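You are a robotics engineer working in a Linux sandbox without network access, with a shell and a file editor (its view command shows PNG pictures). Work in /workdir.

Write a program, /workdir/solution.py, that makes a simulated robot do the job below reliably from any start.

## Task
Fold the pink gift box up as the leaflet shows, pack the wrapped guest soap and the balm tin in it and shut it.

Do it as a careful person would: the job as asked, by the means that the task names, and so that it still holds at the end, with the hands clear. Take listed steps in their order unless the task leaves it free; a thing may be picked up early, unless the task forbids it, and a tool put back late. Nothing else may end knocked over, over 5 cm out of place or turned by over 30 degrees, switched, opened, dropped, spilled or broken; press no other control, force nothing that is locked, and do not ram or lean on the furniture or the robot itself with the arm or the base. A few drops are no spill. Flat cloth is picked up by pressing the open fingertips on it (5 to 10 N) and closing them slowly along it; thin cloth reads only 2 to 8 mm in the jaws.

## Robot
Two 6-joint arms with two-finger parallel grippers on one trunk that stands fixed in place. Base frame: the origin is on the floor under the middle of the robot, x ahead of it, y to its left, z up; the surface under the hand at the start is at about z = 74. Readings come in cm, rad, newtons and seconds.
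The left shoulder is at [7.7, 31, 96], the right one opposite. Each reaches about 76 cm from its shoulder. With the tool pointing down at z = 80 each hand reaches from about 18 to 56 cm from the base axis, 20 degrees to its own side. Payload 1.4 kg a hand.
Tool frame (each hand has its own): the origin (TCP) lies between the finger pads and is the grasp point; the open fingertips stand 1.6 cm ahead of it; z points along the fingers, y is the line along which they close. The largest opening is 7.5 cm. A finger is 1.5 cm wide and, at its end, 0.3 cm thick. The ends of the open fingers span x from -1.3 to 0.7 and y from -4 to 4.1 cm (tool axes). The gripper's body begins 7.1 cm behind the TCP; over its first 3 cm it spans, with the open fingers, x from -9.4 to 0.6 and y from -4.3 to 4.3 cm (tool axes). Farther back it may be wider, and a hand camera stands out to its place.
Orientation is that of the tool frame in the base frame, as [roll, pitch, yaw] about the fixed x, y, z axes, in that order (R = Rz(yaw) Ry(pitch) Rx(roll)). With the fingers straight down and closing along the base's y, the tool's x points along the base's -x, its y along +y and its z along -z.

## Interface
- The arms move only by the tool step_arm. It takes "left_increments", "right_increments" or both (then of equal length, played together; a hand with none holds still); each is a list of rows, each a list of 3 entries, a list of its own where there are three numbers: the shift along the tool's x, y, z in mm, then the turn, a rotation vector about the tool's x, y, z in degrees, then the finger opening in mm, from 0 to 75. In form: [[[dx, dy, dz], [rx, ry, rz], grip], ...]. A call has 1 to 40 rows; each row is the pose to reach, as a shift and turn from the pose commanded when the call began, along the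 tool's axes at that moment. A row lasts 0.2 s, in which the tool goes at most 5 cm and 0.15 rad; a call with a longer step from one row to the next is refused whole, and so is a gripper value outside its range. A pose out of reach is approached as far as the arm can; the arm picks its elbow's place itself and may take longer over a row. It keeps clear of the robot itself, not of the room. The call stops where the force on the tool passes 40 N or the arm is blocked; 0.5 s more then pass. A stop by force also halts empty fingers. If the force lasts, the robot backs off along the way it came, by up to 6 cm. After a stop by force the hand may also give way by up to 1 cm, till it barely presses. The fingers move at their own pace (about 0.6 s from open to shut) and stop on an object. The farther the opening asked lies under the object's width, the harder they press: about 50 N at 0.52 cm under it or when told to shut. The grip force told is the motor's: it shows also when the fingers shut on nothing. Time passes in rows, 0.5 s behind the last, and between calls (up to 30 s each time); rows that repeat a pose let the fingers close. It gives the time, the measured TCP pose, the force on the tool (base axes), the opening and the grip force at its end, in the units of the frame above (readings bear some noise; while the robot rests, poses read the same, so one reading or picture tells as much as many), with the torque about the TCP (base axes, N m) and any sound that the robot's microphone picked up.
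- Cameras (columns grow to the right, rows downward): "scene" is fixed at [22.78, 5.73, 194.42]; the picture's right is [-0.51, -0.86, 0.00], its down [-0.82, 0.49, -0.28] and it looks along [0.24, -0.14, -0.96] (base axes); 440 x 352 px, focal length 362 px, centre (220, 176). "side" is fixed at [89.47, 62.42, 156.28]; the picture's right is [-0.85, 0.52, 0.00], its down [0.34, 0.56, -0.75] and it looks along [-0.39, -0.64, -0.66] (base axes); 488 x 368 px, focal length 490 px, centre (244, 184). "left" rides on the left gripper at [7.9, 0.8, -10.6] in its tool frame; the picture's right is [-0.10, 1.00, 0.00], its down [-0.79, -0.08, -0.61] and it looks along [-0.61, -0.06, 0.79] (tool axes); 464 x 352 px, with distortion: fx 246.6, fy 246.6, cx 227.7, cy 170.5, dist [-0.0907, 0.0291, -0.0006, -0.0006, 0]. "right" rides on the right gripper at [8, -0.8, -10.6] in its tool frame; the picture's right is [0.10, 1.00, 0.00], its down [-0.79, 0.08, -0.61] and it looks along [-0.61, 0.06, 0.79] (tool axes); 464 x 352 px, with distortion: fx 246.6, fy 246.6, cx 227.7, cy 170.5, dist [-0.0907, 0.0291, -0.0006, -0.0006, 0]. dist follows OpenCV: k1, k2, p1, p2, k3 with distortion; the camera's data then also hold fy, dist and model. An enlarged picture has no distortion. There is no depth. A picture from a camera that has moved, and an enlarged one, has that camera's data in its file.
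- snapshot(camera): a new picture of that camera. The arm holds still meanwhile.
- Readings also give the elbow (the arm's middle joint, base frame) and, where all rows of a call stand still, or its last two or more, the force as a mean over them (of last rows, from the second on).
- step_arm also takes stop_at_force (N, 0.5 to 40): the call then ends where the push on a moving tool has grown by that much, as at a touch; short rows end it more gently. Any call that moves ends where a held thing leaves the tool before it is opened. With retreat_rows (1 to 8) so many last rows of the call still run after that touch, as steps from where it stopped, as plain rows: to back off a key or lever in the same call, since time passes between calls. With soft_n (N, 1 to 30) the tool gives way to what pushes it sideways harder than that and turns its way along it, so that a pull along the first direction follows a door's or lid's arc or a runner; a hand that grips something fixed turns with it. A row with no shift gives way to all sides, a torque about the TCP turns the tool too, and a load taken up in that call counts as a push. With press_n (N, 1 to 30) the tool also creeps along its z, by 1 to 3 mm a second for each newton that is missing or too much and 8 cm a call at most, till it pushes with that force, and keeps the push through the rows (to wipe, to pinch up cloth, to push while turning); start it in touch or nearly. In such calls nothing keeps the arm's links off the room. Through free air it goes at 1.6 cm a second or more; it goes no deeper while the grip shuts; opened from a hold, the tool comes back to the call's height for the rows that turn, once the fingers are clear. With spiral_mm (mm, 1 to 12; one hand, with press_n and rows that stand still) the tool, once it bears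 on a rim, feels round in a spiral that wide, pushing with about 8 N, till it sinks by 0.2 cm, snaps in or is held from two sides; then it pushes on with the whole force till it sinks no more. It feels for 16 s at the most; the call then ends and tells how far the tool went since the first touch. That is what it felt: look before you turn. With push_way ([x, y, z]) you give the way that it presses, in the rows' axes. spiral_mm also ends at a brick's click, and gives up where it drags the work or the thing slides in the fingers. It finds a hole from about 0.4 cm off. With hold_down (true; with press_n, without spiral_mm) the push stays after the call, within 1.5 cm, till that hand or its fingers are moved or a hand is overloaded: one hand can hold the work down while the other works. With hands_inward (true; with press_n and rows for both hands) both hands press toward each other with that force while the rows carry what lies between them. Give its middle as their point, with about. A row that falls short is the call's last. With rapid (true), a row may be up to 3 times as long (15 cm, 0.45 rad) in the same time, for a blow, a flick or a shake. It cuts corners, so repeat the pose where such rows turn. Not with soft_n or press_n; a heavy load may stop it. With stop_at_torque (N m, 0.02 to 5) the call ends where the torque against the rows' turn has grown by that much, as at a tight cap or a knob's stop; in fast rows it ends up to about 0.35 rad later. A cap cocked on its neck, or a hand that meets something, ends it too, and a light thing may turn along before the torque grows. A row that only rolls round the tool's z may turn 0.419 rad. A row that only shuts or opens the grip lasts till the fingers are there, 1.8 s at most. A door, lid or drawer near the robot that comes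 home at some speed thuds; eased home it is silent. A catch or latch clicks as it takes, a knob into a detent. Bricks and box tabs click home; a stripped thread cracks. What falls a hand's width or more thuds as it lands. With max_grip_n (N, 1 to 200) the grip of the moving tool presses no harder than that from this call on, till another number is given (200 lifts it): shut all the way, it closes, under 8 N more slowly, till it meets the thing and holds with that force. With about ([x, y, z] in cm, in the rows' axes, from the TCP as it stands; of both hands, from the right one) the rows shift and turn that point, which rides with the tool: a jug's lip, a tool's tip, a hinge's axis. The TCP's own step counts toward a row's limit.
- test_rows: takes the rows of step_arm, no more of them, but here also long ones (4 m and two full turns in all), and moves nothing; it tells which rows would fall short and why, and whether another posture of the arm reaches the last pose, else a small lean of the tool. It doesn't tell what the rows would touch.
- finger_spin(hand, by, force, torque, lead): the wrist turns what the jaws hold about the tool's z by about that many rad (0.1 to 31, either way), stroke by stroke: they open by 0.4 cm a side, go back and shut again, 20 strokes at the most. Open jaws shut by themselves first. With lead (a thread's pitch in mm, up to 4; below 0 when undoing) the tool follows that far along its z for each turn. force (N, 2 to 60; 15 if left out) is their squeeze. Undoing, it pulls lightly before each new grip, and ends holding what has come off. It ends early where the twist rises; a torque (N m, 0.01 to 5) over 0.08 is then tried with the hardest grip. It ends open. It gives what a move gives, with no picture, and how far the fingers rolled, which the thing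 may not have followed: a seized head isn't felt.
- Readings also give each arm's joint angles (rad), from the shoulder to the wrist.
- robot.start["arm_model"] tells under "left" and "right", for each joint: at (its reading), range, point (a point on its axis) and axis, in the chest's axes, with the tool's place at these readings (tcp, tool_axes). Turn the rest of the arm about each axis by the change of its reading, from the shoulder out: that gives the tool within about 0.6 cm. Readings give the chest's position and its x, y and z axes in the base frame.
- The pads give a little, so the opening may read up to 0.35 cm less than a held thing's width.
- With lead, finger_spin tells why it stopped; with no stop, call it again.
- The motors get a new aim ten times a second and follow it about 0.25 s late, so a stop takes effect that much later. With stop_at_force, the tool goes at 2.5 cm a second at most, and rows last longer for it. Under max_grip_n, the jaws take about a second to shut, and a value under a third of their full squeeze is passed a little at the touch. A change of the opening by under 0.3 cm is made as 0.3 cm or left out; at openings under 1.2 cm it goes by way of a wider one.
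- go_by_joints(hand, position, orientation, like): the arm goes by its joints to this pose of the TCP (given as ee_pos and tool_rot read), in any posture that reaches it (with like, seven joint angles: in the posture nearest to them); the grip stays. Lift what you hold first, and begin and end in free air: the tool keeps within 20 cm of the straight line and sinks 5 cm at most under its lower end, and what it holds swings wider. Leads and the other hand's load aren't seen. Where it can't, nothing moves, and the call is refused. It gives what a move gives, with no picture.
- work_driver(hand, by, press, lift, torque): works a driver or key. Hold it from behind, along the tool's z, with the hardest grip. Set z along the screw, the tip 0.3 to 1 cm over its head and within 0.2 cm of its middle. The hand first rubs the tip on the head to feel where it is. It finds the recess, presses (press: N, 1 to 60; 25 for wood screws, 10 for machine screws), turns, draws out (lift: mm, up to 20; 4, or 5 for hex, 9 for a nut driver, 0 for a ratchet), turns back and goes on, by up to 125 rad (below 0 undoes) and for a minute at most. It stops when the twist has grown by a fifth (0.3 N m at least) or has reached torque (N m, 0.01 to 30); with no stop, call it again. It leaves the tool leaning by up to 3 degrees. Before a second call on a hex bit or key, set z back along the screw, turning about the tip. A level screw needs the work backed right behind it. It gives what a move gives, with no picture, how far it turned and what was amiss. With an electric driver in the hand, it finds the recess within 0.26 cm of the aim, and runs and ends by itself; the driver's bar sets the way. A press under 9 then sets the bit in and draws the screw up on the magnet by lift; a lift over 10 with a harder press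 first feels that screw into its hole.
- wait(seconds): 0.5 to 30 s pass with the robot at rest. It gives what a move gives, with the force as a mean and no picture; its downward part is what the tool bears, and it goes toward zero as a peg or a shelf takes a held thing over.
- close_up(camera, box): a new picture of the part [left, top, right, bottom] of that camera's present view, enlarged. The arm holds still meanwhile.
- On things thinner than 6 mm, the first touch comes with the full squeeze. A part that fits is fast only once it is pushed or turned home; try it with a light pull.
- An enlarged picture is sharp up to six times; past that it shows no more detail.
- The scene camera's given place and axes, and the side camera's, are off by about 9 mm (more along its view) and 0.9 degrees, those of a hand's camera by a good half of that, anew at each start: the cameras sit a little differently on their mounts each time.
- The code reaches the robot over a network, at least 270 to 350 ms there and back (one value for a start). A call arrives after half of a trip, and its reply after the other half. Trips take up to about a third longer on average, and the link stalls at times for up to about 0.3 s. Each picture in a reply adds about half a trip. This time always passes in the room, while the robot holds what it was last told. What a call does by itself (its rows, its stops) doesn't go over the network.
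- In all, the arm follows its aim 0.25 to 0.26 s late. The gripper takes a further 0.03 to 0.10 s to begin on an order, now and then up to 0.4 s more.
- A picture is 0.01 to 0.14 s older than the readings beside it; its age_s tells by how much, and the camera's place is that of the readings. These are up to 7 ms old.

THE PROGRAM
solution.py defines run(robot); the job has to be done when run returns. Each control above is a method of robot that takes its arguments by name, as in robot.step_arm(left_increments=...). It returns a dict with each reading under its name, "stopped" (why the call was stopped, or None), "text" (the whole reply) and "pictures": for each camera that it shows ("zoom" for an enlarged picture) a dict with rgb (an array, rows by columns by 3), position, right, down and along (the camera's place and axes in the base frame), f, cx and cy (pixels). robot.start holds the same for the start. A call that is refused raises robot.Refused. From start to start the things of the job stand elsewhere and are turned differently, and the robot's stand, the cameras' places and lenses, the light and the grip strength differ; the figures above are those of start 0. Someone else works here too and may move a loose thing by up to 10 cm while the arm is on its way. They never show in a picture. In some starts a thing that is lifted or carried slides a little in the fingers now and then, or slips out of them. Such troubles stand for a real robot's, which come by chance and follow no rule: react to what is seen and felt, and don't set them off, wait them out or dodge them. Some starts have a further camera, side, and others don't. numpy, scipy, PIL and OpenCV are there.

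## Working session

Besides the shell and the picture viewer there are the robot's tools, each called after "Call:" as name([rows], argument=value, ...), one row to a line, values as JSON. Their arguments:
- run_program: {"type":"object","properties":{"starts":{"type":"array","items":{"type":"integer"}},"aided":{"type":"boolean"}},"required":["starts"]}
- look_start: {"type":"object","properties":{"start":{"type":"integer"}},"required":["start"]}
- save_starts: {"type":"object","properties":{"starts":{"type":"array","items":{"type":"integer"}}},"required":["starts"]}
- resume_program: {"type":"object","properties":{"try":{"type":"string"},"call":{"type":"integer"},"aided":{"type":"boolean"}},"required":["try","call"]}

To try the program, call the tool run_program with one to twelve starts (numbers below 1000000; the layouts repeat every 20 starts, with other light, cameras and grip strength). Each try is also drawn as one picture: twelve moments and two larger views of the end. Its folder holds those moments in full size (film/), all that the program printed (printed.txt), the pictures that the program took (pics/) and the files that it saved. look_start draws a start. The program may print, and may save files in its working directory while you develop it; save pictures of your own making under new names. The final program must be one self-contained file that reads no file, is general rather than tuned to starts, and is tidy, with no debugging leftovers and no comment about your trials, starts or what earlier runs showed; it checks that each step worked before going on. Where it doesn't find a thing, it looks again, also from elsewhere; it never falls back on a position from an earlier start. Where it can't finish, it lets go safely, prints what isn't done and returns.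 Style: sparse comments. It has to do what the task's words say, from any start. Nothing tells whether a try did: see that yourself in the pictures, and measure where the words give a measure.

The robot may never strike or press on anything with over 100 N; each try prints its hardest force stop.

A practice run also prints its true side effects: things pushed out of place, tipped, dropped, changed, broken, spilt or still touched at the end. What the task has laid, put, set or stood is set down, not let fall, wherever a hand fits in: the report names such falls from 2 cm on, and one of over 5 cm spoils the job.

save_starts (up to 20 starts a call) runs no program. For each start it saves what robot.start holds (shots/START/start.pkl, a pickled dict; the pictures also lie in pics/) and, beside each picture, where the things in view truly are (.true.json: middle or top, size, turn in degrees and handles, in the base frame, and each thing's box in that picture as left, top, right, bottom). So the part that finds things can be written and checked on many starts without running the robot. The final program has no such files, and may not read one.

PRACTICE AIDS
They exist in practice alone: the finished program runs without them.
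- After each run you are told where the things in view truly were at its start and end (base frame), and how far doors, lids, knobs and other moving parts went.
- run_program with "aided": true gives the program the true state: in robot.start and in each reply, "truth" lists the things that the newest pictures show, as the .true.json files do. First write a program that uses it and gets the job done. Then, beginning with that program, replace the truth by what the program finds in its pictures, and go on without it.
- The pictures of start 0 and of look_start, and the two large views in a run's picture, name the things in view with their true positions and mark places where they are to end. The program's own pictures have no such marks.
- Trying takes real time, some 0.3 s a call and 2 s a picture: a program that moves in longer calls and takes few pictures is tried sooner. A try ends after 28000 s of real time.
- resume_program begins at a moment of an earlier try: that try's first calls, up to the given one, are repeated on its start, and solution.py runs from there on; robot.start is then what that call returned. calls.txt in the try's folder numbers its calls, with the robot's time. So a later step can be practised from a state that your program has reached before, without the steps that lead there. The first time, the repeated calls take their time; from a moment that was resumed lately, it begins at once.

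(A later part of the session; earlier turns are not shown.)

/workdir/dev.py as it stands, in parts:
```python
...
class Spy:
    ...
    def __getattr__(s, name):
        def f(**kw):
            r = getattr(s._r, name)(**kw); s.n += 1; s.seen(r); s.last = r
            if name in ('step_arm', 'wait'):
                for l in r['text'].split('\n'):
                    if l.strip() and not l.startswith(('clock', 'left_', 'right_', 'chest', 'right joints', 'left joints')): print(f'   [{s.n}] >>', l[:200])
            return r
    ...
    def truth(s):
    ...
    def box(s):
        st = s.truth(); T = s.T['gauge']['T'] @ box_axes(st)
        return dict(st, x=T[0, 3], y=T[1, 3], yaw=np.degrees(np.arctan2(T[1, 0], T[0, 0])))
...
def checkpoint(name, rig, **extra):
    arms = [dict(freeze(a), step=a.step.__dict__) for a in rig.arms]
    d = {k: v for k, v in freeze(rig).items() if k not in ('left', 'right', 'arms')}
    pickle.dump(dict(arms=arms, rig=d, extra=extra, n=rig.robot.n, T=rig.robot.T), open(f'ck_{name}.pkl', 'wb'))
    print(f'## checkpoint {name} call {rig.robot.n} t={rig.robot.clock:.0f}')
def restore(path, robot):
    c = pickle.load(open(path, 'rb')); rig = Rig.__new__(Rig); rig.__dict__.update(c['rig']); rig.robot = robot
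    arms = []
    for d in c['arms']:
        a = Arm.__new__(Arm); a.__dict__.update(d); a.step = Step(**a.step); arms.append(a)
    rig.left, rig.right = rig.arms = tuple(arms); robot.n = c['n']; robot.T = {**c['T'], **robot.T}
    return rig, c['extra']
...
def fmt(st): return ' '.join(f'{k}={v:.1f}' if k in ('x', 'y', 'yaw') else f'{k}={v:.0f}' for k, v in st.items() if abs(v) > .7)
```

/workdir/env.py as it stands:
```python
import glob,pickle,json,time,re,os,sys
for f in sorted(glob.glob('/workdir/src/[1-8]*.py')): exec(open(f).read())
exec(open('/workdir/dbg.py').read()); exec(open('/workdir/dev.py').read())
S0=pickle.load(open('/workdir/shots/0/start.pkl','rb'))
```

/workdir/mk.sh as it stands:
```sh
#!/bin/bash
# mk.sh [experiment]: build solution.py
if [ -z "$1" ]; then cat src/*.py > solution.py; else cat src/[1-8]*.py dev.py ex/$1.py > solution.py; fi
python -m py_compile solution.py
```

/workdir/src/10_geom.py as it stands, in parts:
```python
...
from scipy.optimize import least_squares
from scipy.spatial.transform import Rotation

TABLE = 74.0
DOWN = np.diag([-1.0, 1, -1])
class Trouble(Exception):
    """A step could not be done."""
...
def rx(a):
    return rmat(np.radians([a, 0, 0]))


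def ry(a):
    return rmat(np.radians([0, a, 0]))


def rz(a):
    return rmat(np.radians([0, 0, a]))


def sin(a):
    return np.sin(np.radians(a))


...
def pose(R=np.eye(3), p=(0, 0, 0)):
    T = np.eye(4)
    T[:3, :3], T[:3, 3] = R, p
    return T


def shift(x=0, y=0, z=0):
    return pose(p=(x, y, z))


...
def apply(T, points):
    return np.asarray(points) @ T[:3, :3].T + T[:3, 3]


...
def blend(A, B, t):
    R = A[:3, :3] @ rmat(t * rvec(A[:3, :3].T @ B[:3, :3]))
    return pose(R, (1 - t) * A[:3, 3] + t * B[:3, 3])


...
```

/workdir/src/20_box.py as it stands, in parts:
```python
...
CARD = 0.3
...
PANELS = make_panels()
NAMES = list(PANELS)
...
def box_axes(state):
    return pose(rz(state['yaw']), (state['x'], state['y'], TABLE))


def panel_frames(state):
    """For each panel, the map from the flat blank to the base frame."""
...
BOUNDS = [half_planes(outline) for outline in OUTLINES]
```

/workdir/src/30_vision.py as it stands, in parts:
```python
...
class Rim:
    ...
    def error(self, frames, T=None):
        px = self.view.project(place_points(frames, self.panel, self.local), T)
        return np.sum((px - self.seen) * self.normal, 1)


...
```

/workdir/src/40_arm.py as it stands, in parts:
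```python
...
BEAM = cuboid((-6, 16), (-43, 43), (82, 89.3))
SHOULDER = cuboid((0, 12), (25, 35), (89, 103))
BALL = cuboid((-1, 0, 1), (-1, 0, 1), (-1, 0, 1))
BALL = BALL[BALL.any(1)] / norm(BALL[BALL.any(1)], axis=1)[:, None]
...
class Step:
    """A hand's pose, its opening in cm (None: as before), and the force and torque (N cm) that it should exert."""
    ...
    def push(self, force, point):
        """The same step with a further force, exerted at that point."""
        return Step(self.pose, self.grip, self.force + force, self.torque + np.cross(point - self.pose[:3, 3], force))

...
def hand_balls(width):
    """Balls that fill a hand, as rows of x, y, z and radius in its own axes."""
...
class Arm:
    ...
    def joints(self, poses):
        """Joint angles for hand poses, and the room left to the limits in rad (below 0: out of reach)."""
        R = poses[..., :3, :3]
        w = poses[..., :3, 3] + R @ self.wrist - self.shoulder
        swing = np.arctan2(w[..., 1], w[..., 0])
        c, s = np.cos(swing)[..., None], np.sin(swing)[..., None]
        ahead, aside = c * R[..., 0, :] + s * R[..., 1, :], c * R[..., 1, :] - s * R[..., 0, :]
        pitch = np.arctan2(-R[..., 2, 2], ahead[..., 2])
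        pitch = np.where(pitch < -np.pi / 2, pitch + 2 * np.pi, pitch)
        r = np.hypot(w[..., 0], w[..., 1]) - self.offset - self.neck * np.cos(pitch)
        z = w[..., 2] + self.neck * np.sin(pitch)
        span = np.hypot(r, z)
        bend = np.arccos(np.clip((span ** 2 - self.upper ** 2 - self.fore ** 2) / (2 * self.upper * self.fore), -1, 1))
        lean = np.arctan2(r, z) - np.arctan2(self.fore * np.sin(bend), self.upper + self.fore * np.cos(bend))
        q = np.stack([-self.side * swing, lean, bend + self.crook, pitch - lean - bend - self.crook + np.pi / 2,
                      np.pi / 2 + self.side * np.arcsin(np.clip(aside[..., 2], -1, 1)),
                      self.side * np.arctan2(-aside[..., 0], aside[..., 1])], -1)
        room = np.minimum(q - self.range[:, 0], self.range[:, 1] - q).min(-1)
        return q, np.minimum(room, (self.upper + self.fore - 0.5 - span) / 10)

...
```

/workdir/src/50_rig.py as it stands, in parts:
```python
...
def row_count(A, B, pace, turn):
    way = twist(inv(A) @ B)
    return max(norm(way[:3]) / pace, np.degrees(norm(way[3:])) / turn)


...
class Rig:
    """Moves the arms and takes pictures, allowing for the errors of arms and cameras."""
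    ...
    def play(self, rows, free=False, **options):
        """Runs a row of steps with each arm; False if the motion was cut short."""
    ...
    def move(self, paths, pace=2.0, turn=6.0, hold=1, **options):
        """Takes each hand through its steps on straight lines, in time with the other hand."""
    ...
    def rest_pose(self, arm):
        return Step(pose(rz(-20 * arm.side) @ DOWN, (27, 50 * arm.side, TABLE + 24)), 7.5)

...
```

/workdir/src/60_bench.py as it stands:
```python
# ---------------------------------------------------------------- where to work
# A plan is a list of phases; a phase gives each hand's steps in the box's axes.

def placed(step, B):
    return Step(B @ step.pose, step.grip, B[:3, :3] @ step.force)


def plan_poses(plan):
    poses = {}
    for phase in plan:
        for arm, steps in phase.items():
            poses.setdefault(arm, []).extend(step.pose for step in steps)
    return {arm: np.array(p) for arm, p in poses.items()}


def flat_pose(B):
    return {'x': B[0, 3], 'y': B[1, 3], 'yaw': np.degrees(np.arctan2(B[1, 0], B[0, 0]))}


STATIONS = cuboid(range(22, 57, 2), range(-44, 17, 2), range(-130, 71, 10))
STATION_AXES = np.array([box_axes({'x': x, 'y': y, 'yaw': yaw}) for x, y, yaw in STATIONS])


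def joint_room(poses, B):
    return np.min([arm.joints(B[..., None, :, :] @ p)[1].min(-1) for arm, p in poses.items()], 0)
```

```bash
cd /workdir && rm src/60_bench.py && cat > src/55_plan.py <<'E'
# ---------------------------------------------------------------- choosing hand poses
# Each kind of room is scored so that 1 is ample and 0 is none.

UP = np.array([0, 0, 1.0])
TURNS = np.array([rz(azimuth) @ ry(-tilt) @ rz(spin - azimuth) @ DOWN
                  for tilt, n in ((0, 1), (12, 6), (24, 12), (36, 16), (48, 20), (60, 24), (72, 24))
                  for azimuth in np.arange(n) * 360 / n for spin in range(0, 360, 18)])


def any_turn(point):
    poses = np.tile(shift(*point), (len(TURNS), 1, 1))
    poses[:, :3, :3] = TURNS
    return poses


def card_gap(points, state):
    gap = np.full(points.shape[:-1], np.inf)
    for T, (normals, limits) in zip(panel_frames(state), BOUNDS):
        local = (points - T[:3, 3]) @ T[:3, :3]
        beside = np.maximum((local[..., :2] @ normals.T - limits).max(-1), 0)
        gap = np.minimum(gap, np.hypot(beside, local[..., 2]))
    return gap - CARD / 2


def block_gap(points, block):
    return norm(np.maximum(0, np.maximum(block.min(0) - points, points - block.max(0))), axis=-1)


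def rooms(arm, poses, grip, states, others=None, spare=0.0):
    """The room that each pose leaves to the joints' limits, the robot, the card and table, and other things."""
    centres, radii = arm.balls(poses, grip)
    hand = hand_balls(grip)
    behind = np.r_[-hand[:, 2], [20] * (len(radii) - len(hand))]
    mirrored = np.concatenate([centres[..., :1], abs(centres[..., 1:2]), centres[..., 2:]], -1)
    robot = np.minimum(block_gap(mirrored, BEAM), block_gap(mirrored, SHOULDER)) - radii
    gap = np.min([centres[..., 2] - TABLE] + [card_gap(centres, state) for state in states], 0) - radii
    need = np.clip(0.15 * behind, 0.2, 1.5) + spare
    card = np.where((behind < 1.2) & (spare == 0), 2, (gap + 0.3) / need)
    things = np.full(len(poses), 2.0)
    if others is not None:
        distance = cdist(centres.reshape(-1, 3), others[:, :3]) - others[:, 3]
        things = (distance.min(1).reshape(gap.shape) - radii).min(1) / 2.5
    return np.array([arm.joints(poses)[1] / 0.25, (robot.min(1) - 0.5) / 3, card.min(1), things])


def strain(room):
    return np.exp(-3 * np.clip(room, -3, 1.3)).sum(0)


class Way:
    """A stage of a motion: the poses that would do, the box's states meanwhile, the opening and the pushes."""

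    def __init__(self, poses, states, grip=0.0, pushes=(), turn=28.0, extra=0.0):
        self.poses, self.states, self.grip, self.pushes, self.turn = np.array(poses), states, grip, pushes, turn
        self.extra = np.zeros(len(poses)) + extra

    def step(self, T):
        step = Step(T, self.grip)
        for force, point in self.pushes:
            step = step.push(force, point)
        return step


def choose(arm, ways, others=None):
    """The steps through the ways that leave the most room, and the least room of each kind at each of them."""
    stages = []
    for way in ways:
        room = arm.joints(way.poses)[1]
        keep = (room > 0.03) | (room == room.max())
        poses, room = way.poses[keep], rooms(arm, way.poses[keep], way.grip, way.states, others)
        total, link = strain(room) + way.extra[keep], None
        if stages:
            before, _, so_far, _ = stages[-1]
            trace = before[:, :3, :3].reshape(-1, 9) @ poses[:, :3, :3].reshape(-1, 9).T
            angle = np.degrees(np.arccos(np.clip((trace - 1) / 2, -1, 1)))
            sums = so_far[:, None] + 0.003 * angle + 0.1 * np.maximum(angle - way.turn, 0) ** 2
            total, link = total + sums.min(0), sums.argmin(0)
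        stages.append((poses, room, total, link))
    i, steps, report = np.argmin(total), [], []
    for way, (poses, room, _, link) in zip(ways[::-1], stages[::-1]):
        steps.insert(0, way.step(poses[i]))
        report.insert(0, room[:, i])
        i = None if link is None else link[i]
    return steps, np.array(report)


def swept(arm, steps):
    """The balls of an arm at all these steps, thinned out."""
    balls = np.concatenate([np.c_[centres[0], radii] for centres, radii in
                            (arm.balls(step.pose[None], step.grip) for step in steps)])
    return balls[np.unique(np.round(balls / (1.5, 1.5, 1.5, 0.7)), axis=0, return_index=True)[1]]


def way_out(arm, T, grip, state, others):
    """A pose in open air that a straight move from T reaches with the most room."""
    back = -T[:3, 2]
    moves = np.array([a * back + b * UP + side for a, b in ((1, 0), (0.7, 0.5), (0, 1), (0.3, 0))
                      for side in (0 * UP, *(0.5 * BALL[BALL[:, 2] == 0]))])
    moves *= 9 / norm(moves, axis=1)[:, None]
    poses = np.array([shift(*t * move) @ T for move in moves for t in (0.15, 0.3, 0.5, 0.75, 1)])
    cost = strain(rooms(arm, poses, grip, [state], others, 0.7)).reshape(len(moves), -1) @ (1, 1, 1, 1, 2)
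    return shift(*moves[np.argmin(cost - 0.002 * moves[:, 2])]) @ T


def route(arm, start, goal, grip, state, others):
    """Poses that lead through the air from one step to another."""
    a, b = (way_out(arm, step.pose, step.grip, state, others) for step in (start, goal))
    qa, qb = arm.joints(a)[0], arm.joints(b)[0]
    t = np.linspace(0, 1, 17)[1:-1, None]
    random, bends, best = np.random.default_rng(0), np.zeros((1, 2, 6)), None
    for scatter in (0.5, 0.4, 0.25, 0.15, 0.1):
        qs = qa + t * (qb - qa) + bends[:, :1] * np.sin(np.pi * t) + bends[:, 1:] * np.sin(2 * np.pi * t)
        poses = arm.poses(np.clip(qs, arm.range[:, 0] + 0.02, arm.range[:, 1] - 0.02).reshape(-1, 6))
        room = rooms(arm, poses, grip, [state], others, 1.5)
        room[0] = 3 * room[0]
        cost = strain(room).reshape(len(bends), -1).sum(1) + 0.2 * (bends ** 2).sum((1, 2))
        i = np.argmin(cost)
        best, least = poses.reshape(len(bends), -1, 4, 4)[i], room.reshape(4, len(bends), -1)[1:, i].min()
        if least > 0.75:
            break
        bends = bends[i] + scatter * random.normal(size=(40, 2, 6)) * (np.arange(40) > 0)[:, None, None] * [[1], [0.4]]
    if least < 0.2:
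        raise Trouble('no free way was found for the %s arm' % arm.name)
    return [a, *best, b]


E
sed -i 's/^from scipy.spatial.transform import Rotation/from scipy.spatial.distance import cdist\nfrom scipy.spatial.transform import Rotation/' src/10_geom.py
cat > src/60_moves.py <<'E'
# ---------------------------------------------------------------- the moves that fold a crease

STIFF = 15.0
MOMENT = {'front': 29, 'back': 29, 'lid': 26, 'tuck': 25, 'ear': 11, 'wing': 17, 'outer': 20, 'top': 18, 'inner': 18}


def moment(name):
    """The moment in N cm that keeps a crease folding."""
    return MOMENT[name.split()[-1].rstrip('LR')]


def rest_after(angle):
    """Where a crease comes to rest that has been folded this far."""
    return np.interp(angle, (15, 26, 45, 110, 126, 148, 180), (0, 6, 18, 53, 63, 88, 115))


def on_panel(state, name, u, v):
    """Axes on a panel's outer face, with z pointing through the card."""
    return panel_frames(state)[NAMES.index(name)] @ shift(u, v, -CARD / 2)


def poke(state, name, uv, force=0.0, off=0.0):
    """A way that puts the shut fingertips on a panel's outer face, or so far off it."""
    T = on_panel(state, name, *uv)
    point = apply(T, (0, 0, -0.3 - off))
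    return Way(any_turn(point), [state], 0, [(force * T[:3, 2], point)])


def push_ways(state, name, uv, top, more=0.0):
    """Pushes a raised flap over to the given angle and lets it come back."""
    _, pivot, axis, _ = PANELS[name]
    lever = abs(axis[0] * (uv[1] - pivot[1]) - axis[1] * (uv[0] - pivot[0]))
    force, now, rest = moment(name) / lever, state[name], rest_after(top)
    ways = [poke(state, name, uv, off=1.5), poke(state, name, uv)]
    for a in np.linspace(now, top, 2 + int((top - now) / 18))[1:]:
        ways.append(poke({**state, name: a}, name, uv, force + more * np.clip((a - 125) / (top - 125), 0, 1)))
    for t in (0.67, 0.33, 0):
        ways.append(poke({**state, name: rest + t * (top - rest)}, name, uv, t * force))
    return ways + [poke({**state, name: rest}, name, uv, off=1.5)]


EDGES = {'front': ('front', (-12.45, -3.5), 180, 6.8, {}),
         'back': ('tuck', (29.4, 0), 0, 23.75, {'lid': 11, 'tuck': 4}),
         'outerL': ('innerL', (0, 23), 90, 14.2, {'topL': 7, 'innerL': 6}),
         'outerR': ('innerR', (0, -23), -90, 14.2, {'topR': 7, 'innerR': 6})}


def raise_ways(state, name, top=100.0):
    """Gets a finger under the edge of a flap that lies on the table, lifts the flap and lets it come back."""
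    panel, uv, outward, lever, give = EDGES[name]
    weight, grip = moment(name) / lever, 6.0
    flat = {**state, name: 0}
    level = (on_panel(flat, panel, *uv) @ pose(rz(outward)))[:3, :3]

    def way(angle, out, tilt, inward=0.0, up=0.0, leans=(0,), rise=0.0):
        load = np.clip(angle / STIFF, 0, 1) if up > 0 else 0
        folds = {**state, name: angle, **{key: state.get(key, 0) + load * a for key, a in give.items()}}
        E = on_panel(folds, panel, *uv) @ pose(rz(outward))
        point = apply(E, (out, 0, 0.05)) + rise * UP
        poses = [pose(level @ rx(lean) @ ry(tilt) @ rz(90 * flip) @ DOWN, point) @ shift(y=flip * grip / 2)
                 for flip in (-1, 1) for lean in leans]
        return Way(poses, [folds if angle > 10 else {**folds, name: -5}], grip, [(E[:3, :3] @ (-inward, 0, up), point)], 20,
                   0.001 * abs(np.tile(leans, 2)))

    free, some = range(-40, 41, 10), (-10, 0, 10)
    grab, nudge_to = 3.2 + 0.85 * weight, (5 if name == 'front' else 12)
    seat = [way(0, 1.5, 9, rise=2), way(0, 1.5, 9), way(0, 1.5, 9, 0, -3), way(0, 1, 9, 2, -3), way(0, -0.3, 9, grab, -3)]
    ways = []
    if state.get(name, 0) < 4:
        ways += seat + [way(0, -0.3, 9, grab), way(nudge_to, -0.3, 9 + nudge_to / 3, grab - 1, weight * nudge_to / STIFF),
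                        way(nudge_to, 0, 12, 0, 0.6 * weight * nudge_to / STIFF), way(nudge_to, 1.2, 12)]
    ways += seat[1 if ways else 0:] + [way(0, -0.4, tilt, grab, -2, leans=some) for tilt in (24, 40, 55)]
    ways += [way(4, -1.2, 55, grab + 0.4 * weight, weight / 2, leans=some)]
    rest = rest_after(top)
    for a in np.linspace(20, top, 5):
        ways.append(way(a, -1.8, np.interp(a, (40, 100), (55, 48)), max(0, 3 - a / 20), weight, free))
    ways += [way((top + rest) / 2, -1.8, 52, 0, weight / 2, free), way(rest - 5, -1.8, 55, leans=free),
             way(rest - 8, 1.5, 55, leans=free)]
    ways[-1].states = ways[-2].states = [{**state, name: rest}]
    return ways


def hold_way(states, spots):
    """Presses the floor down at one of the spots, each given as u, v and how much it is disliked."""
    B = box_axes(states[0])
    poses = np.concatenate([any_turn(apply(B, (u, v, CARD))) for u, v, _ in spots])
    tilt = np.degrees(np.arccos(-poses[:, 2, 2]))
    return Way(poses, states, extra=np.repeat([s[2] for s in spots], len(TURNS)) + 0.001 * tilt)


E
cat > src/70_job.py <<'E'
class Job:
    def __init__(self, rig, state):
        self.rig, self.state = rig, state
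        self.left, self.right = rig.arms

    def in_the_way(self, arm):
        other = self.rig.other(arm)
        return swept(other, [other.step])

    def go(self, arm, goal):
        """Takes a hand through the air to a step."""
        grip = min(arm.step.grip, goal.grip)
        poses = [arm.step.pose, *route(arm, arm.step, goal, grip, self.state, self.in_the_way(arm)), goal.pose]
        pace = [2.5] + [3.8] * (len(poses) - 3) + [2.5]
        time = np.cumsum([0] + [row_count(A, B, p, 7) + 1e-6 for A, B, p in zip(poses, poses[1:], pace)])
        marks = np.interp(np.linspace(0, time[-1], int(time[-1]) + 2)[1:-1], time, np.arange(len(time)))
        rows = [Step(blend(poses[int(m)], poses[int(m) + 1], m % 1),
                     arm.step.grip if m < 1 else grip if m < len(poses) - 4 else goal.grip) for m in marks]
        if not self.rig.play({arm: rows + [goal] * 3}, free=True):
            raise Trouble('the %s arm could not get where it was sent' % arm.name)

    def rest(self, *arms):
        for arm in arms:
            self.go(arm, self.rig.rest_pose(arm))

    def plan(self, worker, ways, spots, held=None):
        """The worker's steps and the step of the other hand, which holds the box down during the first so many."""
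        holder = self.rig.other(worker)
        steps, room = choose(worker, ways)
        states = [way.states[0] for way in ways[:held]]
        states = states[::-1][::len(states) // 6 + 1] + states[:1]
        (hold,), hold_room = choose(holder, [hold_way(states, spots)], swept(worker, steps[:held]))
        return steps, hold, np.r_[room, hold_room]

    def press(self, holder, hold, force=15.0):
        above = Step(shift(z=2.5) @ hold.pose, 0)
        self.go(holder, above)
        self.rig.move({holder: [hold, hold.push(-force * UP, hold.pose[:3, 3])]}, pace=0.8)
        return above
E
cat >> dev.py <<'E'
def tell(steps, room, state=None, every=1):
    B = inv(box_axes(state)) if state else np.eye(4)
    for s, r in list(zip(steps, room))[::every]:
        T = B @ s.pose; z = T[:3, 2]; tilt = np.degrees(np.arccos(-z[2])); az = np.degrees(np.arctan2(z[1], z[0]))
        S = (rz(az) @ ry(-tilt) @ DOWN).T @ T[:3, :3]
        print('  p%5.1f%6.1f%5.1f az%5.0f tilt%3.0f spin%5.0f' % (*T[:3, 3], az, tilt, np.degrees(np.arctan2(S[1, 0], S[0, 0]))), np.minimum(r, 2).round(1))
class FakeRobot:
    def __init__(s, st): s.start = st
E
cat > t12.py <<'E'
exec(open('env.py').read())
rig=Rig(FakeRobot(S0)); L,R=rig.arms
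st=dict(x=37.6,y=-17.1,yaw=-88.6,front=0,back=0); job=Job(rig,st)
def show(w,ways,spots,held=None,every=2):
    t=time.time(); steps,hold,room=job.plan(w,ways,spots,held); print('t %.1f'%(time.time()-t), room.min(0)); tell(steps[::every]+[hold],list(room[:-1][::every])+[room[-1]],st)
show(R,raise_ways(st,'back'),[(0,0,0),(-2,0,0),(-3.5,0,0.02)],every=3)
st['back']=48
show(R,push_ways(st,'back',(10.9,0),148,8),[(-2,0,0),(-3.5,0,0),(-3.5,5,0),(-3.5,-5,0)],7,every=1)
st['back']=88
show(L,raise_ways(st,'front'),[(u,v,0) for u in (-2,0,2) for v in (-4,0,4)],every=3)
st['front']=48
show(L,push_ways(st,'front',(-10.9,-3),148,8),[(u,v,0) for u in (1.5,3) for v in (-5,-2,2)])
E
python t12.py
```

```text
<string>:87: RuntimeWarning: invalid value encountered in arccos
bash:  3601 Killed                     python t12.py
```

```bash
cd /workdir && python - <<'E'
s=open('src/55_plan.py').read()
s=s.replace('''        distance = cdist(centres.reshape(-1, 3), others[:, :3]) - others[:, 3]
        things = (distance.min(1).reshape(gap.shape) - radii).min(1) / 2.5
''','''        sizes = np.ceil(others[:, 3] / 0.5) * 0.5
        distance = np.min([cKDTree(others[sizes == size, :3]).query(centres, distance_upper_bound=size + 9)[0] - size
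                           for size in np.unique(sizes)], 0)
        things = np.minimum((distance - radii).min(1) / 2.5, 2)
''')
open('src/55_plan.py','w').write(s)
E
sed -i 's/from scipy.spatial.distance import cdist/from scipy.spatial import cKDTree/' src/10_geom.py
sed -i 's/np.arccos(-poses\[:, 2, 2\])/np.arccos(np.minimum(-poses[:, 2, 2], 1))/' src/60_moves.py; python t12.py
```

```text
t 0.9 [0.23 2.56 0.9  1.49]
  p 27.9   0.0  2.5 az  180 tilt  9 spin   90 [2. 2. 2. 2.]
  p 27.4   0.0  0.5 az  180 tilt  9 spin   90 [2. 2. 2. 2.]
  p 24.9  -0.0  8.4 az  180 tilt 13 spin   90 [2. 2. 2. 2.]
  p 27.9   0.0  0.5 az  180 tilt  9 spin   90 [2. 2. 2. 2.]
  p 26.1   0.0  0.5 az  180 tilt  9 spin   90 [2. 2. 2. 2.]
  p 27.3  -0.4  2.5 az  173 tilt 56 spin -102 [0.6 2.  1.5 2. ]
  p 18.5  -1.6 18.3 az  156 tilt 64 spin -136 [0.9 2.  2.  2. ]
  p -3.2   0.0 23.1 az -180 tilt 48 spin   90 [1.7 2.  2.  2. ]
  p 23.4  -1.6 18.1 az  156 tilt 64 spin -136 [0.2 2.  2.  2. ]
  p -2.0   0.0  0.3 az   -1 tilt 24 spin -126 [2.  2.  2.  1.5]
t 1.9 [1.28 1.81 1.01 2.  ]
  p 10.6   0.0  2.7 az  164 tilt 72 spin   93 [1.3 2.  1.  2. ]
  p  9.5   0.0  3.8 az  164 tilt 72 spin   93 [1.3 2.  1.1 2. ]
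  p  8.3   0.0  4.7 az  164 tilt 60 spin   93 [2.  2.  1.7 2. ]
  p  6.9   0.0  5.3 az  164 tilt 60 spin   93 [2. 2. 2. 2.]
  p  5.4   0.0  5.4 az  164 tilt 60 spin   93 [2. 2. 2. 2.]
  p  3.9   0.0  5.1 az  164 tilt 60 spin   93 [2. 2. 2. 2.]
  p  2.5   0.0  4.4 az  164 tilt 60 spin   93 [2. 2. 2. 2.]
  p  1.4   0.0  3.3 az  164 tilt 60 spin   93 [2. 2. 2. 2.]
  p  2.8   0.0  4.6 az  164 tilt 60 spin   93 [2. 2. 2. 2.]
  p  4.5   0.0  5.3 az  164 tilt 60 spin   93 [2. 2. 2. 2.]
  p  6.3   0.0  5.4 az  164 tilt 60 spin   93 [2. 2. 2. 2.]
  p  7.8   0.0  5.3 az  164 tilt 60 spin   93 [2. 2. 2. 2.]
  p -3.5  -5.0  0.3 az   -1 tilt 36 spin -108 [2.  1.8 1.2 2. ]
t 5.3 [ 1.85  0.91 -0.04  0.78]
  p-11.0  -3.5  2.5 az   -0 tilt  9 spin  -90 [2. 2. 2. 2.]
  p-10.5  -3.5  0.5 az   -0 tilt  9 spin  -90 [2. 2. 2. 2.]
  p -9.2  -3.5  1.2 az   -0 tilt 11 spin  -90 [2. 2. 2. 2.]
  p-11.0  -3.5  0.5 az   -0 tilt  9 spin  -90 [2. 2. 2. 2.]
  p -9.2  -3.5  0.5 az   -0 tilt  9 spin  -90 [2. 2. 2. 2.]
  p-10.3  -3.9  2.5 az    7 tilt 56 spin  -78 [2.  1.5 2.  2. ]
  p -7.8  -3.9  5.7 az    7 tilt 56 spin  -78 [2.  1.5 0.9 2. ]
  p -2.9  -3.5  7.3 az   -0 tilt 48 spin  -90 [2. 2. 2. 2.]
  p-10.4  -3.5  7.8 az   -0 tilt 55 spin  -90 [2. 2. 2. 2.]
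  p -0.0   4.0  0.3 az  -91 tilt 12 spin  162 [1.8 2.  1.  0.8]
t 4.0 [2.2  1.39 0.63 0.71]
  p-10.6  -3.0  2.7 az  -16 tilt 60 spin -105 [2.  2.  1.6 2. ]
  p -8.3  -3.0  4.7 az  -16 tilt 60 spin -105 [2. 2. 2. 2.]
  p -5.4  -3.0  5.4 az  -16 tilt 60 spin -105 [2. 2. 2. 2.]
  p -2.5  -3.0  4.4 az  -16 tilt 60 spin -105 [2. 2. 2. 2.]
  p -2.8  -3.0  4.6 az  -16 tilt 60 spin -105 [2. 2. 2. 2.]
  p -6.3  -3.0  5.4 az  -16 tilt 60 spin -105 [2. 2. 2. 2.]
  p  3.0  -2.0  0.3 az   59 tilt 24 spin  -30 [2.  1.4 0.6 0.7]
```

```bash
cd /workdir && python - <<'E'
s=open('src/70_job.py').read()
s=s[:s.index("    def press(")]+'''    def work(self, worker, ways, spots, held=None, pace=0.8):
        rig, holder = self.rig, self.rig.other(worker)
        steps, hold, room = self.plan(worker, ways, spots, held)
        self.log('plan', room)
        above, point = Step(shift(z=2.5) @ hold.pose, 0), hold.pose[:3, 3]
        self.go(holder, above)
        rig.move({holder: [hold, hold.push(-17 * UP, point)]}, pace=0.8)
        self.go(worker, steps[0])
        for i, step in enumerate(steps[1:], 1):
            if i == held:
                rig.move({holder: [hold, above]})
                self.state = ways[i - 1].states[0]
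                self.rest(holder)
            paths = {worker: [step]}
            if held is None or i < held:
                paths[holder] = [hold.push(-17 * UP - 0.5 * step.force * (1, 1, 0), point)]
            rig.move(paths, pace=pace, hold=0)
            self.log('step', worker, i, step)
        if held is None:
            rig.move({holder: [hold, above]})
'''
open('src/70_job.py','w').write(s)
s=open('dev.py').read()
s=s.replace("'right joints', 'left joints')):","'right joints', 'left joints')) and 'so far' not in l:")
s+='''
class Dev(Job):
    watch = ()
    def log(s, what, *a):
        if what == 'plan': print('room', a[0][:-1].min(0).round(1), 'hold', a[0][-1].round(1)); s.line = ''
        else:
            arm, i, step = a; t = s.rig.robot.truth(); B = inv(box_axes(s.state)); e = (B @ arm.now() - B @ step.pose)[:3, 3]
            print(f'{i}:' + '/'.join('%.0f' % t.get(k, 0) if abs(t.get(k, 0)) > 6 else '%.1f' % t.get(k, 0) for k in s.watch) + ('(%.1f,%.1f,%.1f)' % tuple(e) if norm(e) > s.quiet else ''), end=' ')
    quiet = .7
    def see(s, tag=''):
        s.state = s.rig.robot.box(); print('\\n=>', tag, fmt(s.state))
    def ck(s, name): checkpoint(name, s.rig)
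def resume(robot, path):
    robot = Spy(robot); rig, ex = restore(glob.glob('/workdir/runs/' + path)[-1], robot); return robot, rig, Dev(rig, robot.box())
import glob
'''
open('dev.py','w').write(s)
E
sed -i 's#src/\[1-8\]\*.py#src/[1-8]*.py#' mk.sh
cat > ex/e16.py <<'E'
def run(robot):
    robot,rig,job=resume(robot,'015_start4/ck_drag.pkl'); L,R=rig.arms
    job.rest(R,L)
    job.watch=('back','lid','tuck')
    job.work(R,raise_ways(job.state,'back'),[(0,0,0),(-2,0,0),(-3.5,0,0.02)]); job.see(); job.ck('b1')
    if job.state['back']<30: return
    job.work(R,push_ways(job.state,'back',(10.9,0),148,8),[(-2,0,0),(-3.5,0,0),(-3.5,5,0),(-3.5,-5,0)],6); job.see(); job.ck('b2')
    job.rest(R); job.watch=('front',)
    job.work(L,raise_ways(job.state,'front'),[(u,v,0) for u in (-2,0,2) for v in (-4,0,4)]); job.see(); job.ck('f1')
    if job.state['front']<30: return
    job.work(L,push_ways(job.state,'front',(-10.9,-3),148,8),[(u,v,0) for u in (1.5,3) for v in (-5,-2,2)]); job.see(); job.ck('f2')
E
./mk.sh e16
```

```text
(no output)
```

Call:
resume_program(try="015_start4", call=45, aided=true)

```text
start 4: the program crashed; ended at 95 s after 1 calls; force stops 0; side effects: none; picture: runs/033_start4/film.png
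truly, at the start (base frame, cm): pink gift box middle [32.2, -17.3, 74.1], turned -93.0 degrees; wrapped guest soap middle [43.8, 26.1, 75.4], turned -95.0 degrees; pink gift box inside top [32.6, -17.4, 74.3], turned -93.0 degrees; balm tin middle [43.0, 16.8, 75.3], turned -95.0 degrees; pink gift box back wall middle [41.2, -17.8, 74.1], turned to -0.0 degrees (shut 90.0, open 0.0); pink gift box left inner wall middle [33.1, 2.3, 74.1], turned to 0.0 degrees (shut 90.0, open 0.0); pink gift box left wall top middle [32.9, -1.4, 74.1], turned to 0.0 degrees (shut 90.0, open 0.0); pink gift box left back ear middle [41.6, -6.8, 74.1], turned to 0.0 degrees (shut 90.0, open 0.0); pink gift box left outer wall middle [32.7, -5.1, 74.1], turned to -0.0 degrees (shut 90.0, open 0.0); pink gift box front wall middle [23.1, -16.9, 74.1], turned to -0.0 degrees (shut 90.0, open 0.0); pink gift box right back ear middle [40.5, -28.8, 74.1], turned to 0.0 degrees (shut 90.0, open 0.0); pink gift box right outer wall middle [31.6, -29.6, 74.1], turned to -0.0 degrees (shut 90.0, open 0.0); pink gift box lid middle [50.1, -18.2, 74.1], turned to -0.0 degrees (shut 90.0, open 0.0); pink gift box left front ear middle [23.8, -5.9, 74.1], turned to -0.0 degrees (shut 90.0, open 0.0); pink gift box left lid wing middle [50.6, -8.0, 74.1], turned to 0.0 degrees (shut 90.0, open 0.0); bamboo tray middle [43.4, 22.0, 74.6], turned -95.0 degrees
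truly, at the end (base frame, cm): pink gift box middle [37.0, -17.6, 74.2], turned -179.0 degrees; wrapped guest soap middle [43.8, 26.1, 75.4], turned -95.0 degrees; pink gift box inside top [37.0, -18.0, 74.3], turned -179.0 degrees; balm tin middle [43.0, 16.8, 75.3], turned -95.0 degrees; pink gift box left outer wall middle [49.3, -17.4, 74.2], turned to -0.0 degrees (shut 90.0, open 0.0); pink gift box left front ear middle [47.9, -8.5, 74.2], turned to 0.1 degrees (shut 90.0, open 0.0); pink gift box left wall top middle [53.0, -17.4, 74.2], turned to 0.0 degrees (shut 90.0, open 0.0); pink gift box front wall middle [36.9, -8.6, 74.2], turned to 0.1 degrees (shut 90.0, open 0.0); pink gift box left inner wall middle [56.7, -17.3, 74.2], turned to 0.0 degrees (shut 90.0, open 0.0); pink gift box left back ear middle [48.2, -26.4, 74.2], turned to 0.1 degrees (shut 90.0, open 0.0); pink gift box back wall middle [37.2, -26.6, 74.2], turned to -0.0 degrees (shut 90.0, open 0.0); pink gift box right front ear middle [25.9, -8.8, 74.2], turned to 0.1 degrees (shut 90.0, open 0.0); pink gift box right outer wall middle [24.8, -17.7, 74.2], turned to 0.0 degrees (shut 90.0, open 0.0); pink gift box left lid wing middle [47.5, -35.4, 74.2], turned to 0.1 degrees (shut 90.0, open 0.0); pink gift box lid middle [37.3, -35.5, 74.1], turned to 0.0 degrees (shut 90.0, open 0.0); pink gift box right back ear middle [26.2, -26.6, 74.2], turned to 0.1 degrees (shut 90.0, open 0.0)
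truly, parts that move: pink gift box back wall turns from 90 (shut) to 0 (open) degrees: -0 at the start, -0 to -0 on the way, -0 at the end; pink gift box left inner wall turns from 90 (shut) to 0 (open) degrees: 0 at the start, 0 to 0 on the way, 0 at the end; pink gift box left wall top turns from 90 (shut) to 0 (open) degrees: 0 at the start, 0 to 0 on the way, 0 at the end; pink gift box left back ear turns from 90 (shut) to 0 (open) degrees: 0 at the start, 0 to 0.1 on the way, 0.1 at the end; pink gift box left outer wall turns from 90 (shut) to 0 (open) degrees: -0 at the start, -0 to -0 on the way, -0 at the end; pink gift box front wall turns from 90 (shut) to 0 (open) degrees: -0 at the start, -0 to 0.1 on the way, 0.1 at the end; pink gift box right back ear turns from 90 (shut) to 0 (open) degrees: 0 at the start, 0 to 0.1 on the way, 0.1 at the end; pink gift box right outer wall turns from 90 (shut) to 0 (open) degrees: -0 at the start, -0 to -0 on the way, 0 at the end
   [46] >> right hand out of reach, approached as far as the arm can: row 13 (row 13: joint 4 at its end (1 is at the shoulder); short by 2.3 cm and 0.035 rad)
Traceback (most recent call last):
  File "solution.py", line 1149, in run
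    job.rest(R,L)
    ~~~~~~~~^^^^^
  File "solution.py", line 1038, in rest
    self.go(arm, self.rig.rest_pose(arm))
    ~~~~~~~^^^^^^^^^^^^^^^^^^^^^^^^^^^^^^
  File "solution.py", line 1034, in go
    raise Trouble('the %s arm could not get where it was sent' % arm.name)
<run_path>.Trouble: the right arm could not get where it was sent
```

```bash
cd /workdir && python - <<'E'
s=open('src/40_arm.py').read()
s=s.replace("room = np.minimum(q - self.range[:, 0], self.range[:, 1] - q).min(-1)","room = np.minimum(q - self.error[:6] - self.range[:, 0], self.range[:, 1] - q + self.error[:6]).min(-1)")
open('src/40_arm.py','w').write(s)
s=open('src/55_plan.py').read()
s=s.replace("np.clip(qs, arm.range[:, 0] + 0.02, arm.range[:, 1] - 0.02)","np.clip(qs, arm.range[:, 0] + 0.12, arm.range[:, 1] - 0.12)")
open('src/55_plan.py','w').write(s)
E
cat > t13.py <<'E'
exec(open('env.py').read())
class R0:
    T={}
rig,ex=restore('runs/015_start4/ck_drag.pkl',R0()); L,R=rig.arms; job=Job(rig,ex['box'])
for arm in R,L:
    ps=route(arm,arm.step,rig.rest_pose(arm),0,job.state,job.in_the_way(arm))
    print(arm.joints(np.array(ps))[1], arm.joints(arm.step.pose), arm.joints(rig.rest_pose(arm).pose)); print(ps[0][:3,3],ps[-1][:3,3])
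E
python t13.py
```

```text
[ 0.87  0.81  0.75  0.69  0.64  0.58  0.52  0.46  0.4   0.34  0.28  0.22  0.16  0.1   0.07  0.07 -0.08] (array([-0.34,  0.28,  2.36,  0.33,  1.24, -0.28]), np.float64(0.7029979888550857)) (array([-0.63,  0.15,  1.6 ,  1.39,  1.57, -0.98]), np.float64(0.09774141052954582))
[ 39.87 -35.81  82.22] [ 19.28 -50.   102.63]
[ 0.71  0.74  0.76  0.79  0.75  0.69  0.62  0.55  0.49  0.42  0.35  0.29  0.22  0.15  0.1   0.1  -0.05] (array([0.65, 1.42, 0.43, 0.89, 1.1 , 0.75]), np.float64(-0.02632048789426804)) (array([-0.63,  0.15,  1.6 ,  1.39,  1.57, -0.98]), np.float64(0.12480355453660841))
[ 38.52 -11.97  81.09] [ 19.28  50.   102.63]
```

```bash
cd /workdir && python - <<'E'
s=open('src/55_plan.py').read()
s=s.replace('''    back = -T[:3, 2]
''','''    if rooms(arm, T[None], grip, [state], others, 4.0)[2:].min() > 1:
        return T
    back = -T[:3, 2]
''')
s=s.replace("poses = np.array([shift(*t * move) @ T for move in moves for t in (0.15, 0.3, 0.5, 0.75, 1)])\n    cost = strain(rooms(arm, poses, grip, [state], others, 0.7)).reshape(len(moves), -1) @ (1, 1, 1, 1, 2)",
"poses = np.array([shift(*t * move) @ T for move in moves for t in (0.15, 0.3, 0.5, 0.75, 1)])\n    room = rooms(arm, poses, grip, [state], others, 0.7)\n    cost = (strain(room) + 5 * (room[0] < 0.2)).reshape(len(moves), -1) @ (1, 1, 1, 1, 2)")
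open('src/55_plan.py','w').write(s)
s=open('src/50_rig.py').read()
s=s.replace("Step(pose(rz(-20 * arm.side) @ DOWN, (27, 50 * arm.side, TABLE + 24)), 7.5)","Step(pose(rz(20 * arm.side) @ ry(-20) @ DOWN, (33, 48 * arm.side, TABLE + 20)), 7.5)")
open('src/50_rig.py','w').write(s)
E
python t13.py; ./mk.sh e16
```

```text
[0.87 0.86 0.84 0.82 0.81 0.79 0.77 0.76 0.74 0.72 0.71 0.69 0.67 0.66 0.64 0.62 0.61] (array([-0.34,  0.28,  2.36,  0.33,  1.24, -0.28]), np.float64(0.7029979888550857)) (array([-0.6 ,  0.03,  1.89,  0.88,  1.48, -0.24]), np.float64(0.6074116078282492))
[ 39.87 -35.81  82.22] [ 33. -48.  94.]
[0.71 0.76 0.81 0.86 0.91 0.9  0.88 0.85 0.83 0.8  0.78 0.76 0.73 0.71 0.68 0.66 0.63] (array([0.65, 1.42, 0.43, 0.89, 1.1 , 0.75]), np.float64(-0.02632048789426804)) (array([-0.6 ,  0.03,  1.89,  0.88,  1.48, -0.24]), np.float64(0.634312506927652))
[ 38.52 -11.97  81.09] [33. 48. 94.]
```

Call:
resume_program(try="015_start4", call=45, aided=true)

```text
start 4: the program ran to its end; ended at 299 s after 90 calls; force stops 1, the hardest at 40 N; side effects: none; picture: runs/034_start4/film.png
truly, at the start (base frame, cm): pink gift box middle [32.2, -17.3, 74.1], turned -93.0 degrees; wrapped guest soap middle [43.8, 26.1, 75.4], turned -95.0 degrees; pink gift box inside top [32.6, -17.4, 74.3], turned -93.0 degrees; balm tin middle [43.0, 16.8, 75.3], turned -95.0 degrees; pink gift box back wall middle [41.2, -17.8, 74.1], turned to -0.0 degrees (shut 90.0, open 0.0); pink gift box left inner wall middle [33.1, 2.3, 74.1], turned to 0.0 degrees (shut 90.0, open 0.0); pink gift box left wall top middle [32.9, -1.4, 74.1], turned to 0.0 degrees (shut 90.0, open 0.0); pink gift box left back ear middle [41.6, -6.8, 74.1], turned to 0.0 degrees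 (shut 90.0, open 0.0); pink gift box left outer wall middle [32.7, -5.1, 74.1], turned to -0.0 degrees (shut 90.0, open 0.0); pink gift box front wall middle [23.1, -16.9, 74.1], turned to -0.0 degrees (shut 90.0, open 0.0); pink gift box right back ear middle [40.5, -28.8, 74.1], turned to 0.0 degrees (shut 90.0, open 0.0); pink gift box right outer wall middle [31.6, -29.6, 74.1], turned to -0.0 degrees (shut 90.0, open 0.0); pink gift box lid middle [50.1, -18.2, 74.1], turned to -0.0 degrees (shut 90.0, open 0.0); pink gift box left front ear middle [23.8, -5.9, 74.1], turned to -0.0 degrees (shut 90.0, open 0.0); pink gift box left lid wing middle [50.6, -8.0, 74.1], turned to 0.0 degrees (shut 90.0, open 0.0); bamboo tray middle [43.4, 22.0, 74.6], turned -95.0 degrees
truly, at the end (base frame, cm): pink gift box middle [41.4, -9.7, 74.1], turned 165.0 degrees; wrapped guest soap middle [43.8, 26.1, 75.4], turned -95.0 degrees; pink gift box inside top [41.3, -10.1, 74.3], turned 165.0 degrees; balm tin middle [43.0, 16.8, 75.3], turned -95.0 degrees; pink gift box front wall middle [43.1, -3.5, 77.4], turned to 76.6 degrees (shut 90.0, open 0.0); pink gift box back wall middle [39.5, -17.3, 76.8], turned to 50.9 degrees (shut 90.0, open 0.0); pink gift box right front ear middle [32.4, -0.6, 77.3], turned to -2.4 degrees (shut 90.0, open 0.0); pink gift box left back ear middle [50.2, -19.9, 76.7], turned to 0.9 degrees (shut 90.0, open 0.0); pink gift box left outer wall middle [53.3, -12.8, 74.2], turned to 0.0 degrees (shut 90.0, open 0.0); pink gift box left front ear middle [53.7, -6.2, 77.3], turned to -2.4 degrees (shut 90.0, open 0.0); pink gift box lid middle [38.1, -22.7, 83.7], turned to 0.1 degrees (shut 90.0, open 0.0); pink gift box right back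 ear middle [28.9, -14.4, 76.7], turned to -0.0 degrees (shut 90.0, open 0.0); pink gift box right outer wall middle [29.6, -6.6, 74.2], turned to 0.3 degrees (shut 90.0, open 0.0); pink gift box left wall top middle [56.9, -13.7, 74.2], turned to 0.5 degrees (shut 90.0, open 0.0); pink gift box left lid wing middle [48.0, -25.2, 83.7], turned to 0.1 degrees (shut 90.0, open 0.0); pink gift box right wall top middle [26.0, -5.7, 74.2], turned to -0.3 degrees (shut 90.0, open 0.0)
truly, parts that move: pink gift box back wall turns from 90 (shut) to 0 (open) degrees: -0 at the start, -0 to 111.2 on the way, 50.9 at the end; pink gift box left inner wall turns from 90 (shut) to 0 (open) degrees: 0 at the start, 0 to 0.7 on the way, 0.6 at the end; pink gift box left wall top turns from 90 (shut) to 0 (open) degrees: 0 at the start, 0 to 0.6 on the way, 0.5 at the end; pink gift box left back ear turns from 90 (shut) to 0 (open) degrees: 0 at the start, 0 to 1 on the way, 0.9 at the end; pink gift box left outer wall turns from 90 (shut) to 0 (open) degrees: -0 at the start, -0 to 0.6 on the way, 0 at the end; pink gift box front wall turns from 90 (shut) to 0 (open) degrees: -0 at the start, -0 to 142 on the way, 76.6 at the end; pink gift box right back ear turns from 90 (shut) to 0 (open) degrees: 0 at the start, 0 to 0.1 on the way, -0 at the end; pink gift box right outer wall turns from 90 (shut) to 0 (open) degrees: -0 at the start, -0 to 0.6 on the way, 0.3 at the end
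2.7)    [67] >> right hand out of reach, approached as far as the arm can: row 1 (row 1: joint 4 at its end (1 is at the shoulder); short by 0.3 cm and 0.052 rad)
17:3.7/3.3/1.0(2.5,1.3,-10.4)    [68] >> right hand out of reach, approached as far as the arm can: row 2 (row 2: joint 4 at its end (1 is at the shoulder); short by 0.7 cm and 0.087 rad)
18:4.6/4.1/1.4(6.5,1.2,-16.0)    [69] >> right hand out of reach, approached as far as the arm can: row 3 (row 3: joint 4 at its end (1 is at the shoulder); short by 0.9 cm and 0.07 rad)
19:7/6/2.7(11.8,0.7,-19.1)    [70] >> stopped in row 23 (left hand): the arm was blocked (hand on something outside); the commanded pose is now the measured one
20:49/8/-1.3(8.6,0.0,-8.6) 21:102/7/0.9 22:79/5.0/0.9    [73] >> stopped in row 26 (left hand): the arm was blocked (hand on something outside); the commanded pose is now the measured one
23:45/0.6/-17(-0.8,0.5,0.9)    [74] >> right hand out of reach, approached as far as the arm can: row 9 (row 9: joint 4 at its end (1 is at the shoulder); short by 0.3 cm and 0.035 rad)
24:45/0.5/-17    [75] >> stopped in row 3 (left hand): the force on the tool passed its limit at 40 N (the readings are from after the stop); the commanded pose is now the measured one

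=>  x=40.7 y=-15.0 yaw=-100.6 back=44 back earL=1 front=1 front earL=1 innerR=-1 tuck=-17
## checkpoint b1 call 75 t=166
room [1.2 2.8 0.1 2. ] hold [2.3 3.8 2.  2. ]
1:45/0.3/-17 2:74/-0.4/-17(-1.0,-0.1,1.1) 3:85/-0.4/-17(-0.8,-0.3,0.6) 4:98/-0.4/-17 5:111/-0.4/-17 6:57/-0.2/-17(-0.2,-0.4,-1.1) 7:58/0.3/-17(0.5,-1.0,-3.0) 8:56/0.3/-17(-0.3,-0.6,-1.0) 9:53/0.2/-17 10:53/0.2/-17 11:53/0.2/-17 
=>  x=42.2 y=-8.9 yaw=-105.9 back=53 back earL=1 front earL=1 innerR=-1 tuck=-17
## checkpoint b2 call 91 t=208
room [ 1.8  4.3 -0.   2. ] hold [3.5 4.4 2.  1.5]
1:0.7 2:0.7 3:0.7 4:0.6 5:1.0 6:1.7 7:0.9 8:0.9 9:0.9 10:0.9 11:0.9 12:0.8 13:1.4 14:1.9 15:5.7 16:11(0.8,-0.9,0.2) 17:19 18:30(0.1,-0.8,0.1) 19:49(-0.1,-0.8,-0.0) 20:68(-0.2,-0.7,-0.3) 21:93(0.1,-0.7,-0.1) 22:70 23:46 24:46(-0.1,-0.4,-0.7) 
=>  x=42.0 y=-9.2 yaw=-104.1 back=51 back earL=1 front=46 front earL=1 innerR=-1 tuck=-17
## checkpoint f1 call 120 t=267
room [1.9 4.5 1.3 2. ] hold [2.8 4.3 1.8 1.6]
1:46 2:72(1.1,-0.3,0.6) 3:86(0.9,-0.4,0.3) 4:98 5:113 6:134(0.4,-0.4,-0.7) 7:142 8:134(0.6,-0.3,-0.8) 9:111(0.6,-0.4,-0.5) 10:88 11:77 
=>  x=41.9 y=-9.2 yaw=-104.0 back=51 back earL=1 front=77 front earL=-2 innerR=-1 front earR=-2 tuck=-17
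## checkpoint f2 call 135 t=299
```

```bash
cd /workdir && head -c 900 runs/034_start4/printed.txt; cat runs/034_start4/calls.txt | sed -n '48,76p' | cut -c1-100 | head -5
```

```text
room [0.  2.6 0.9 2. ] hold [2.2 3.9 2.  1.5]
1:0.0/-0.0/0.1 2:0.0/-0.0/0.1 3:0.0/-0.0/0.1 4:0.0/-0.0/0.1 5:0.0/0.0/0.1 6:9/10/3.8(0.4,0.2,-0.6) 7:-0.0/0.3/0.4 8:-0.0/0.3/0.4 9:-0.0/0.3/0.4 10:-0.0/0.3/0.4 11:-0.0/0.3/0.4 12:-0.0/0.2/0.4 13:0.1/0.3/0.4 14:0.7/1.0/0.4    [65] >> right hand out of reach, approached as far as the arm can: row 5 (row 5: joint 4 at its end (1 is at the shoulder); short by 0.2 cm and 0.105 rad)
15:2.8/2.6/0.7(-1.1,0.9,-0.3)    [66] >> right hand out of reach, approached as far as the arm can: row 1 (row 1: joint 4 at its end (1 is at the shoulder); short by 0.2 cm and 0.052 rad)
16:3.2/2.9/0.8(-0.3,0.8,-2.7)    [67] >> right hand out of reach, approached as far as the arm can: row 1 (row 1: joint 4 at its end (1 is at the shoulder); short by 0.3 cm and 0.052 rad)
17:3.7/3.3/1.0(2.5,1.3,-10.4)    [68] >> right hand out of reach, approached as far as the arm can48 107.0 s step_arm
49 110.2 s step_arm
50 113.3 s step_arm
51 114.7 s step_arm
52 116.0 s step_arm
```

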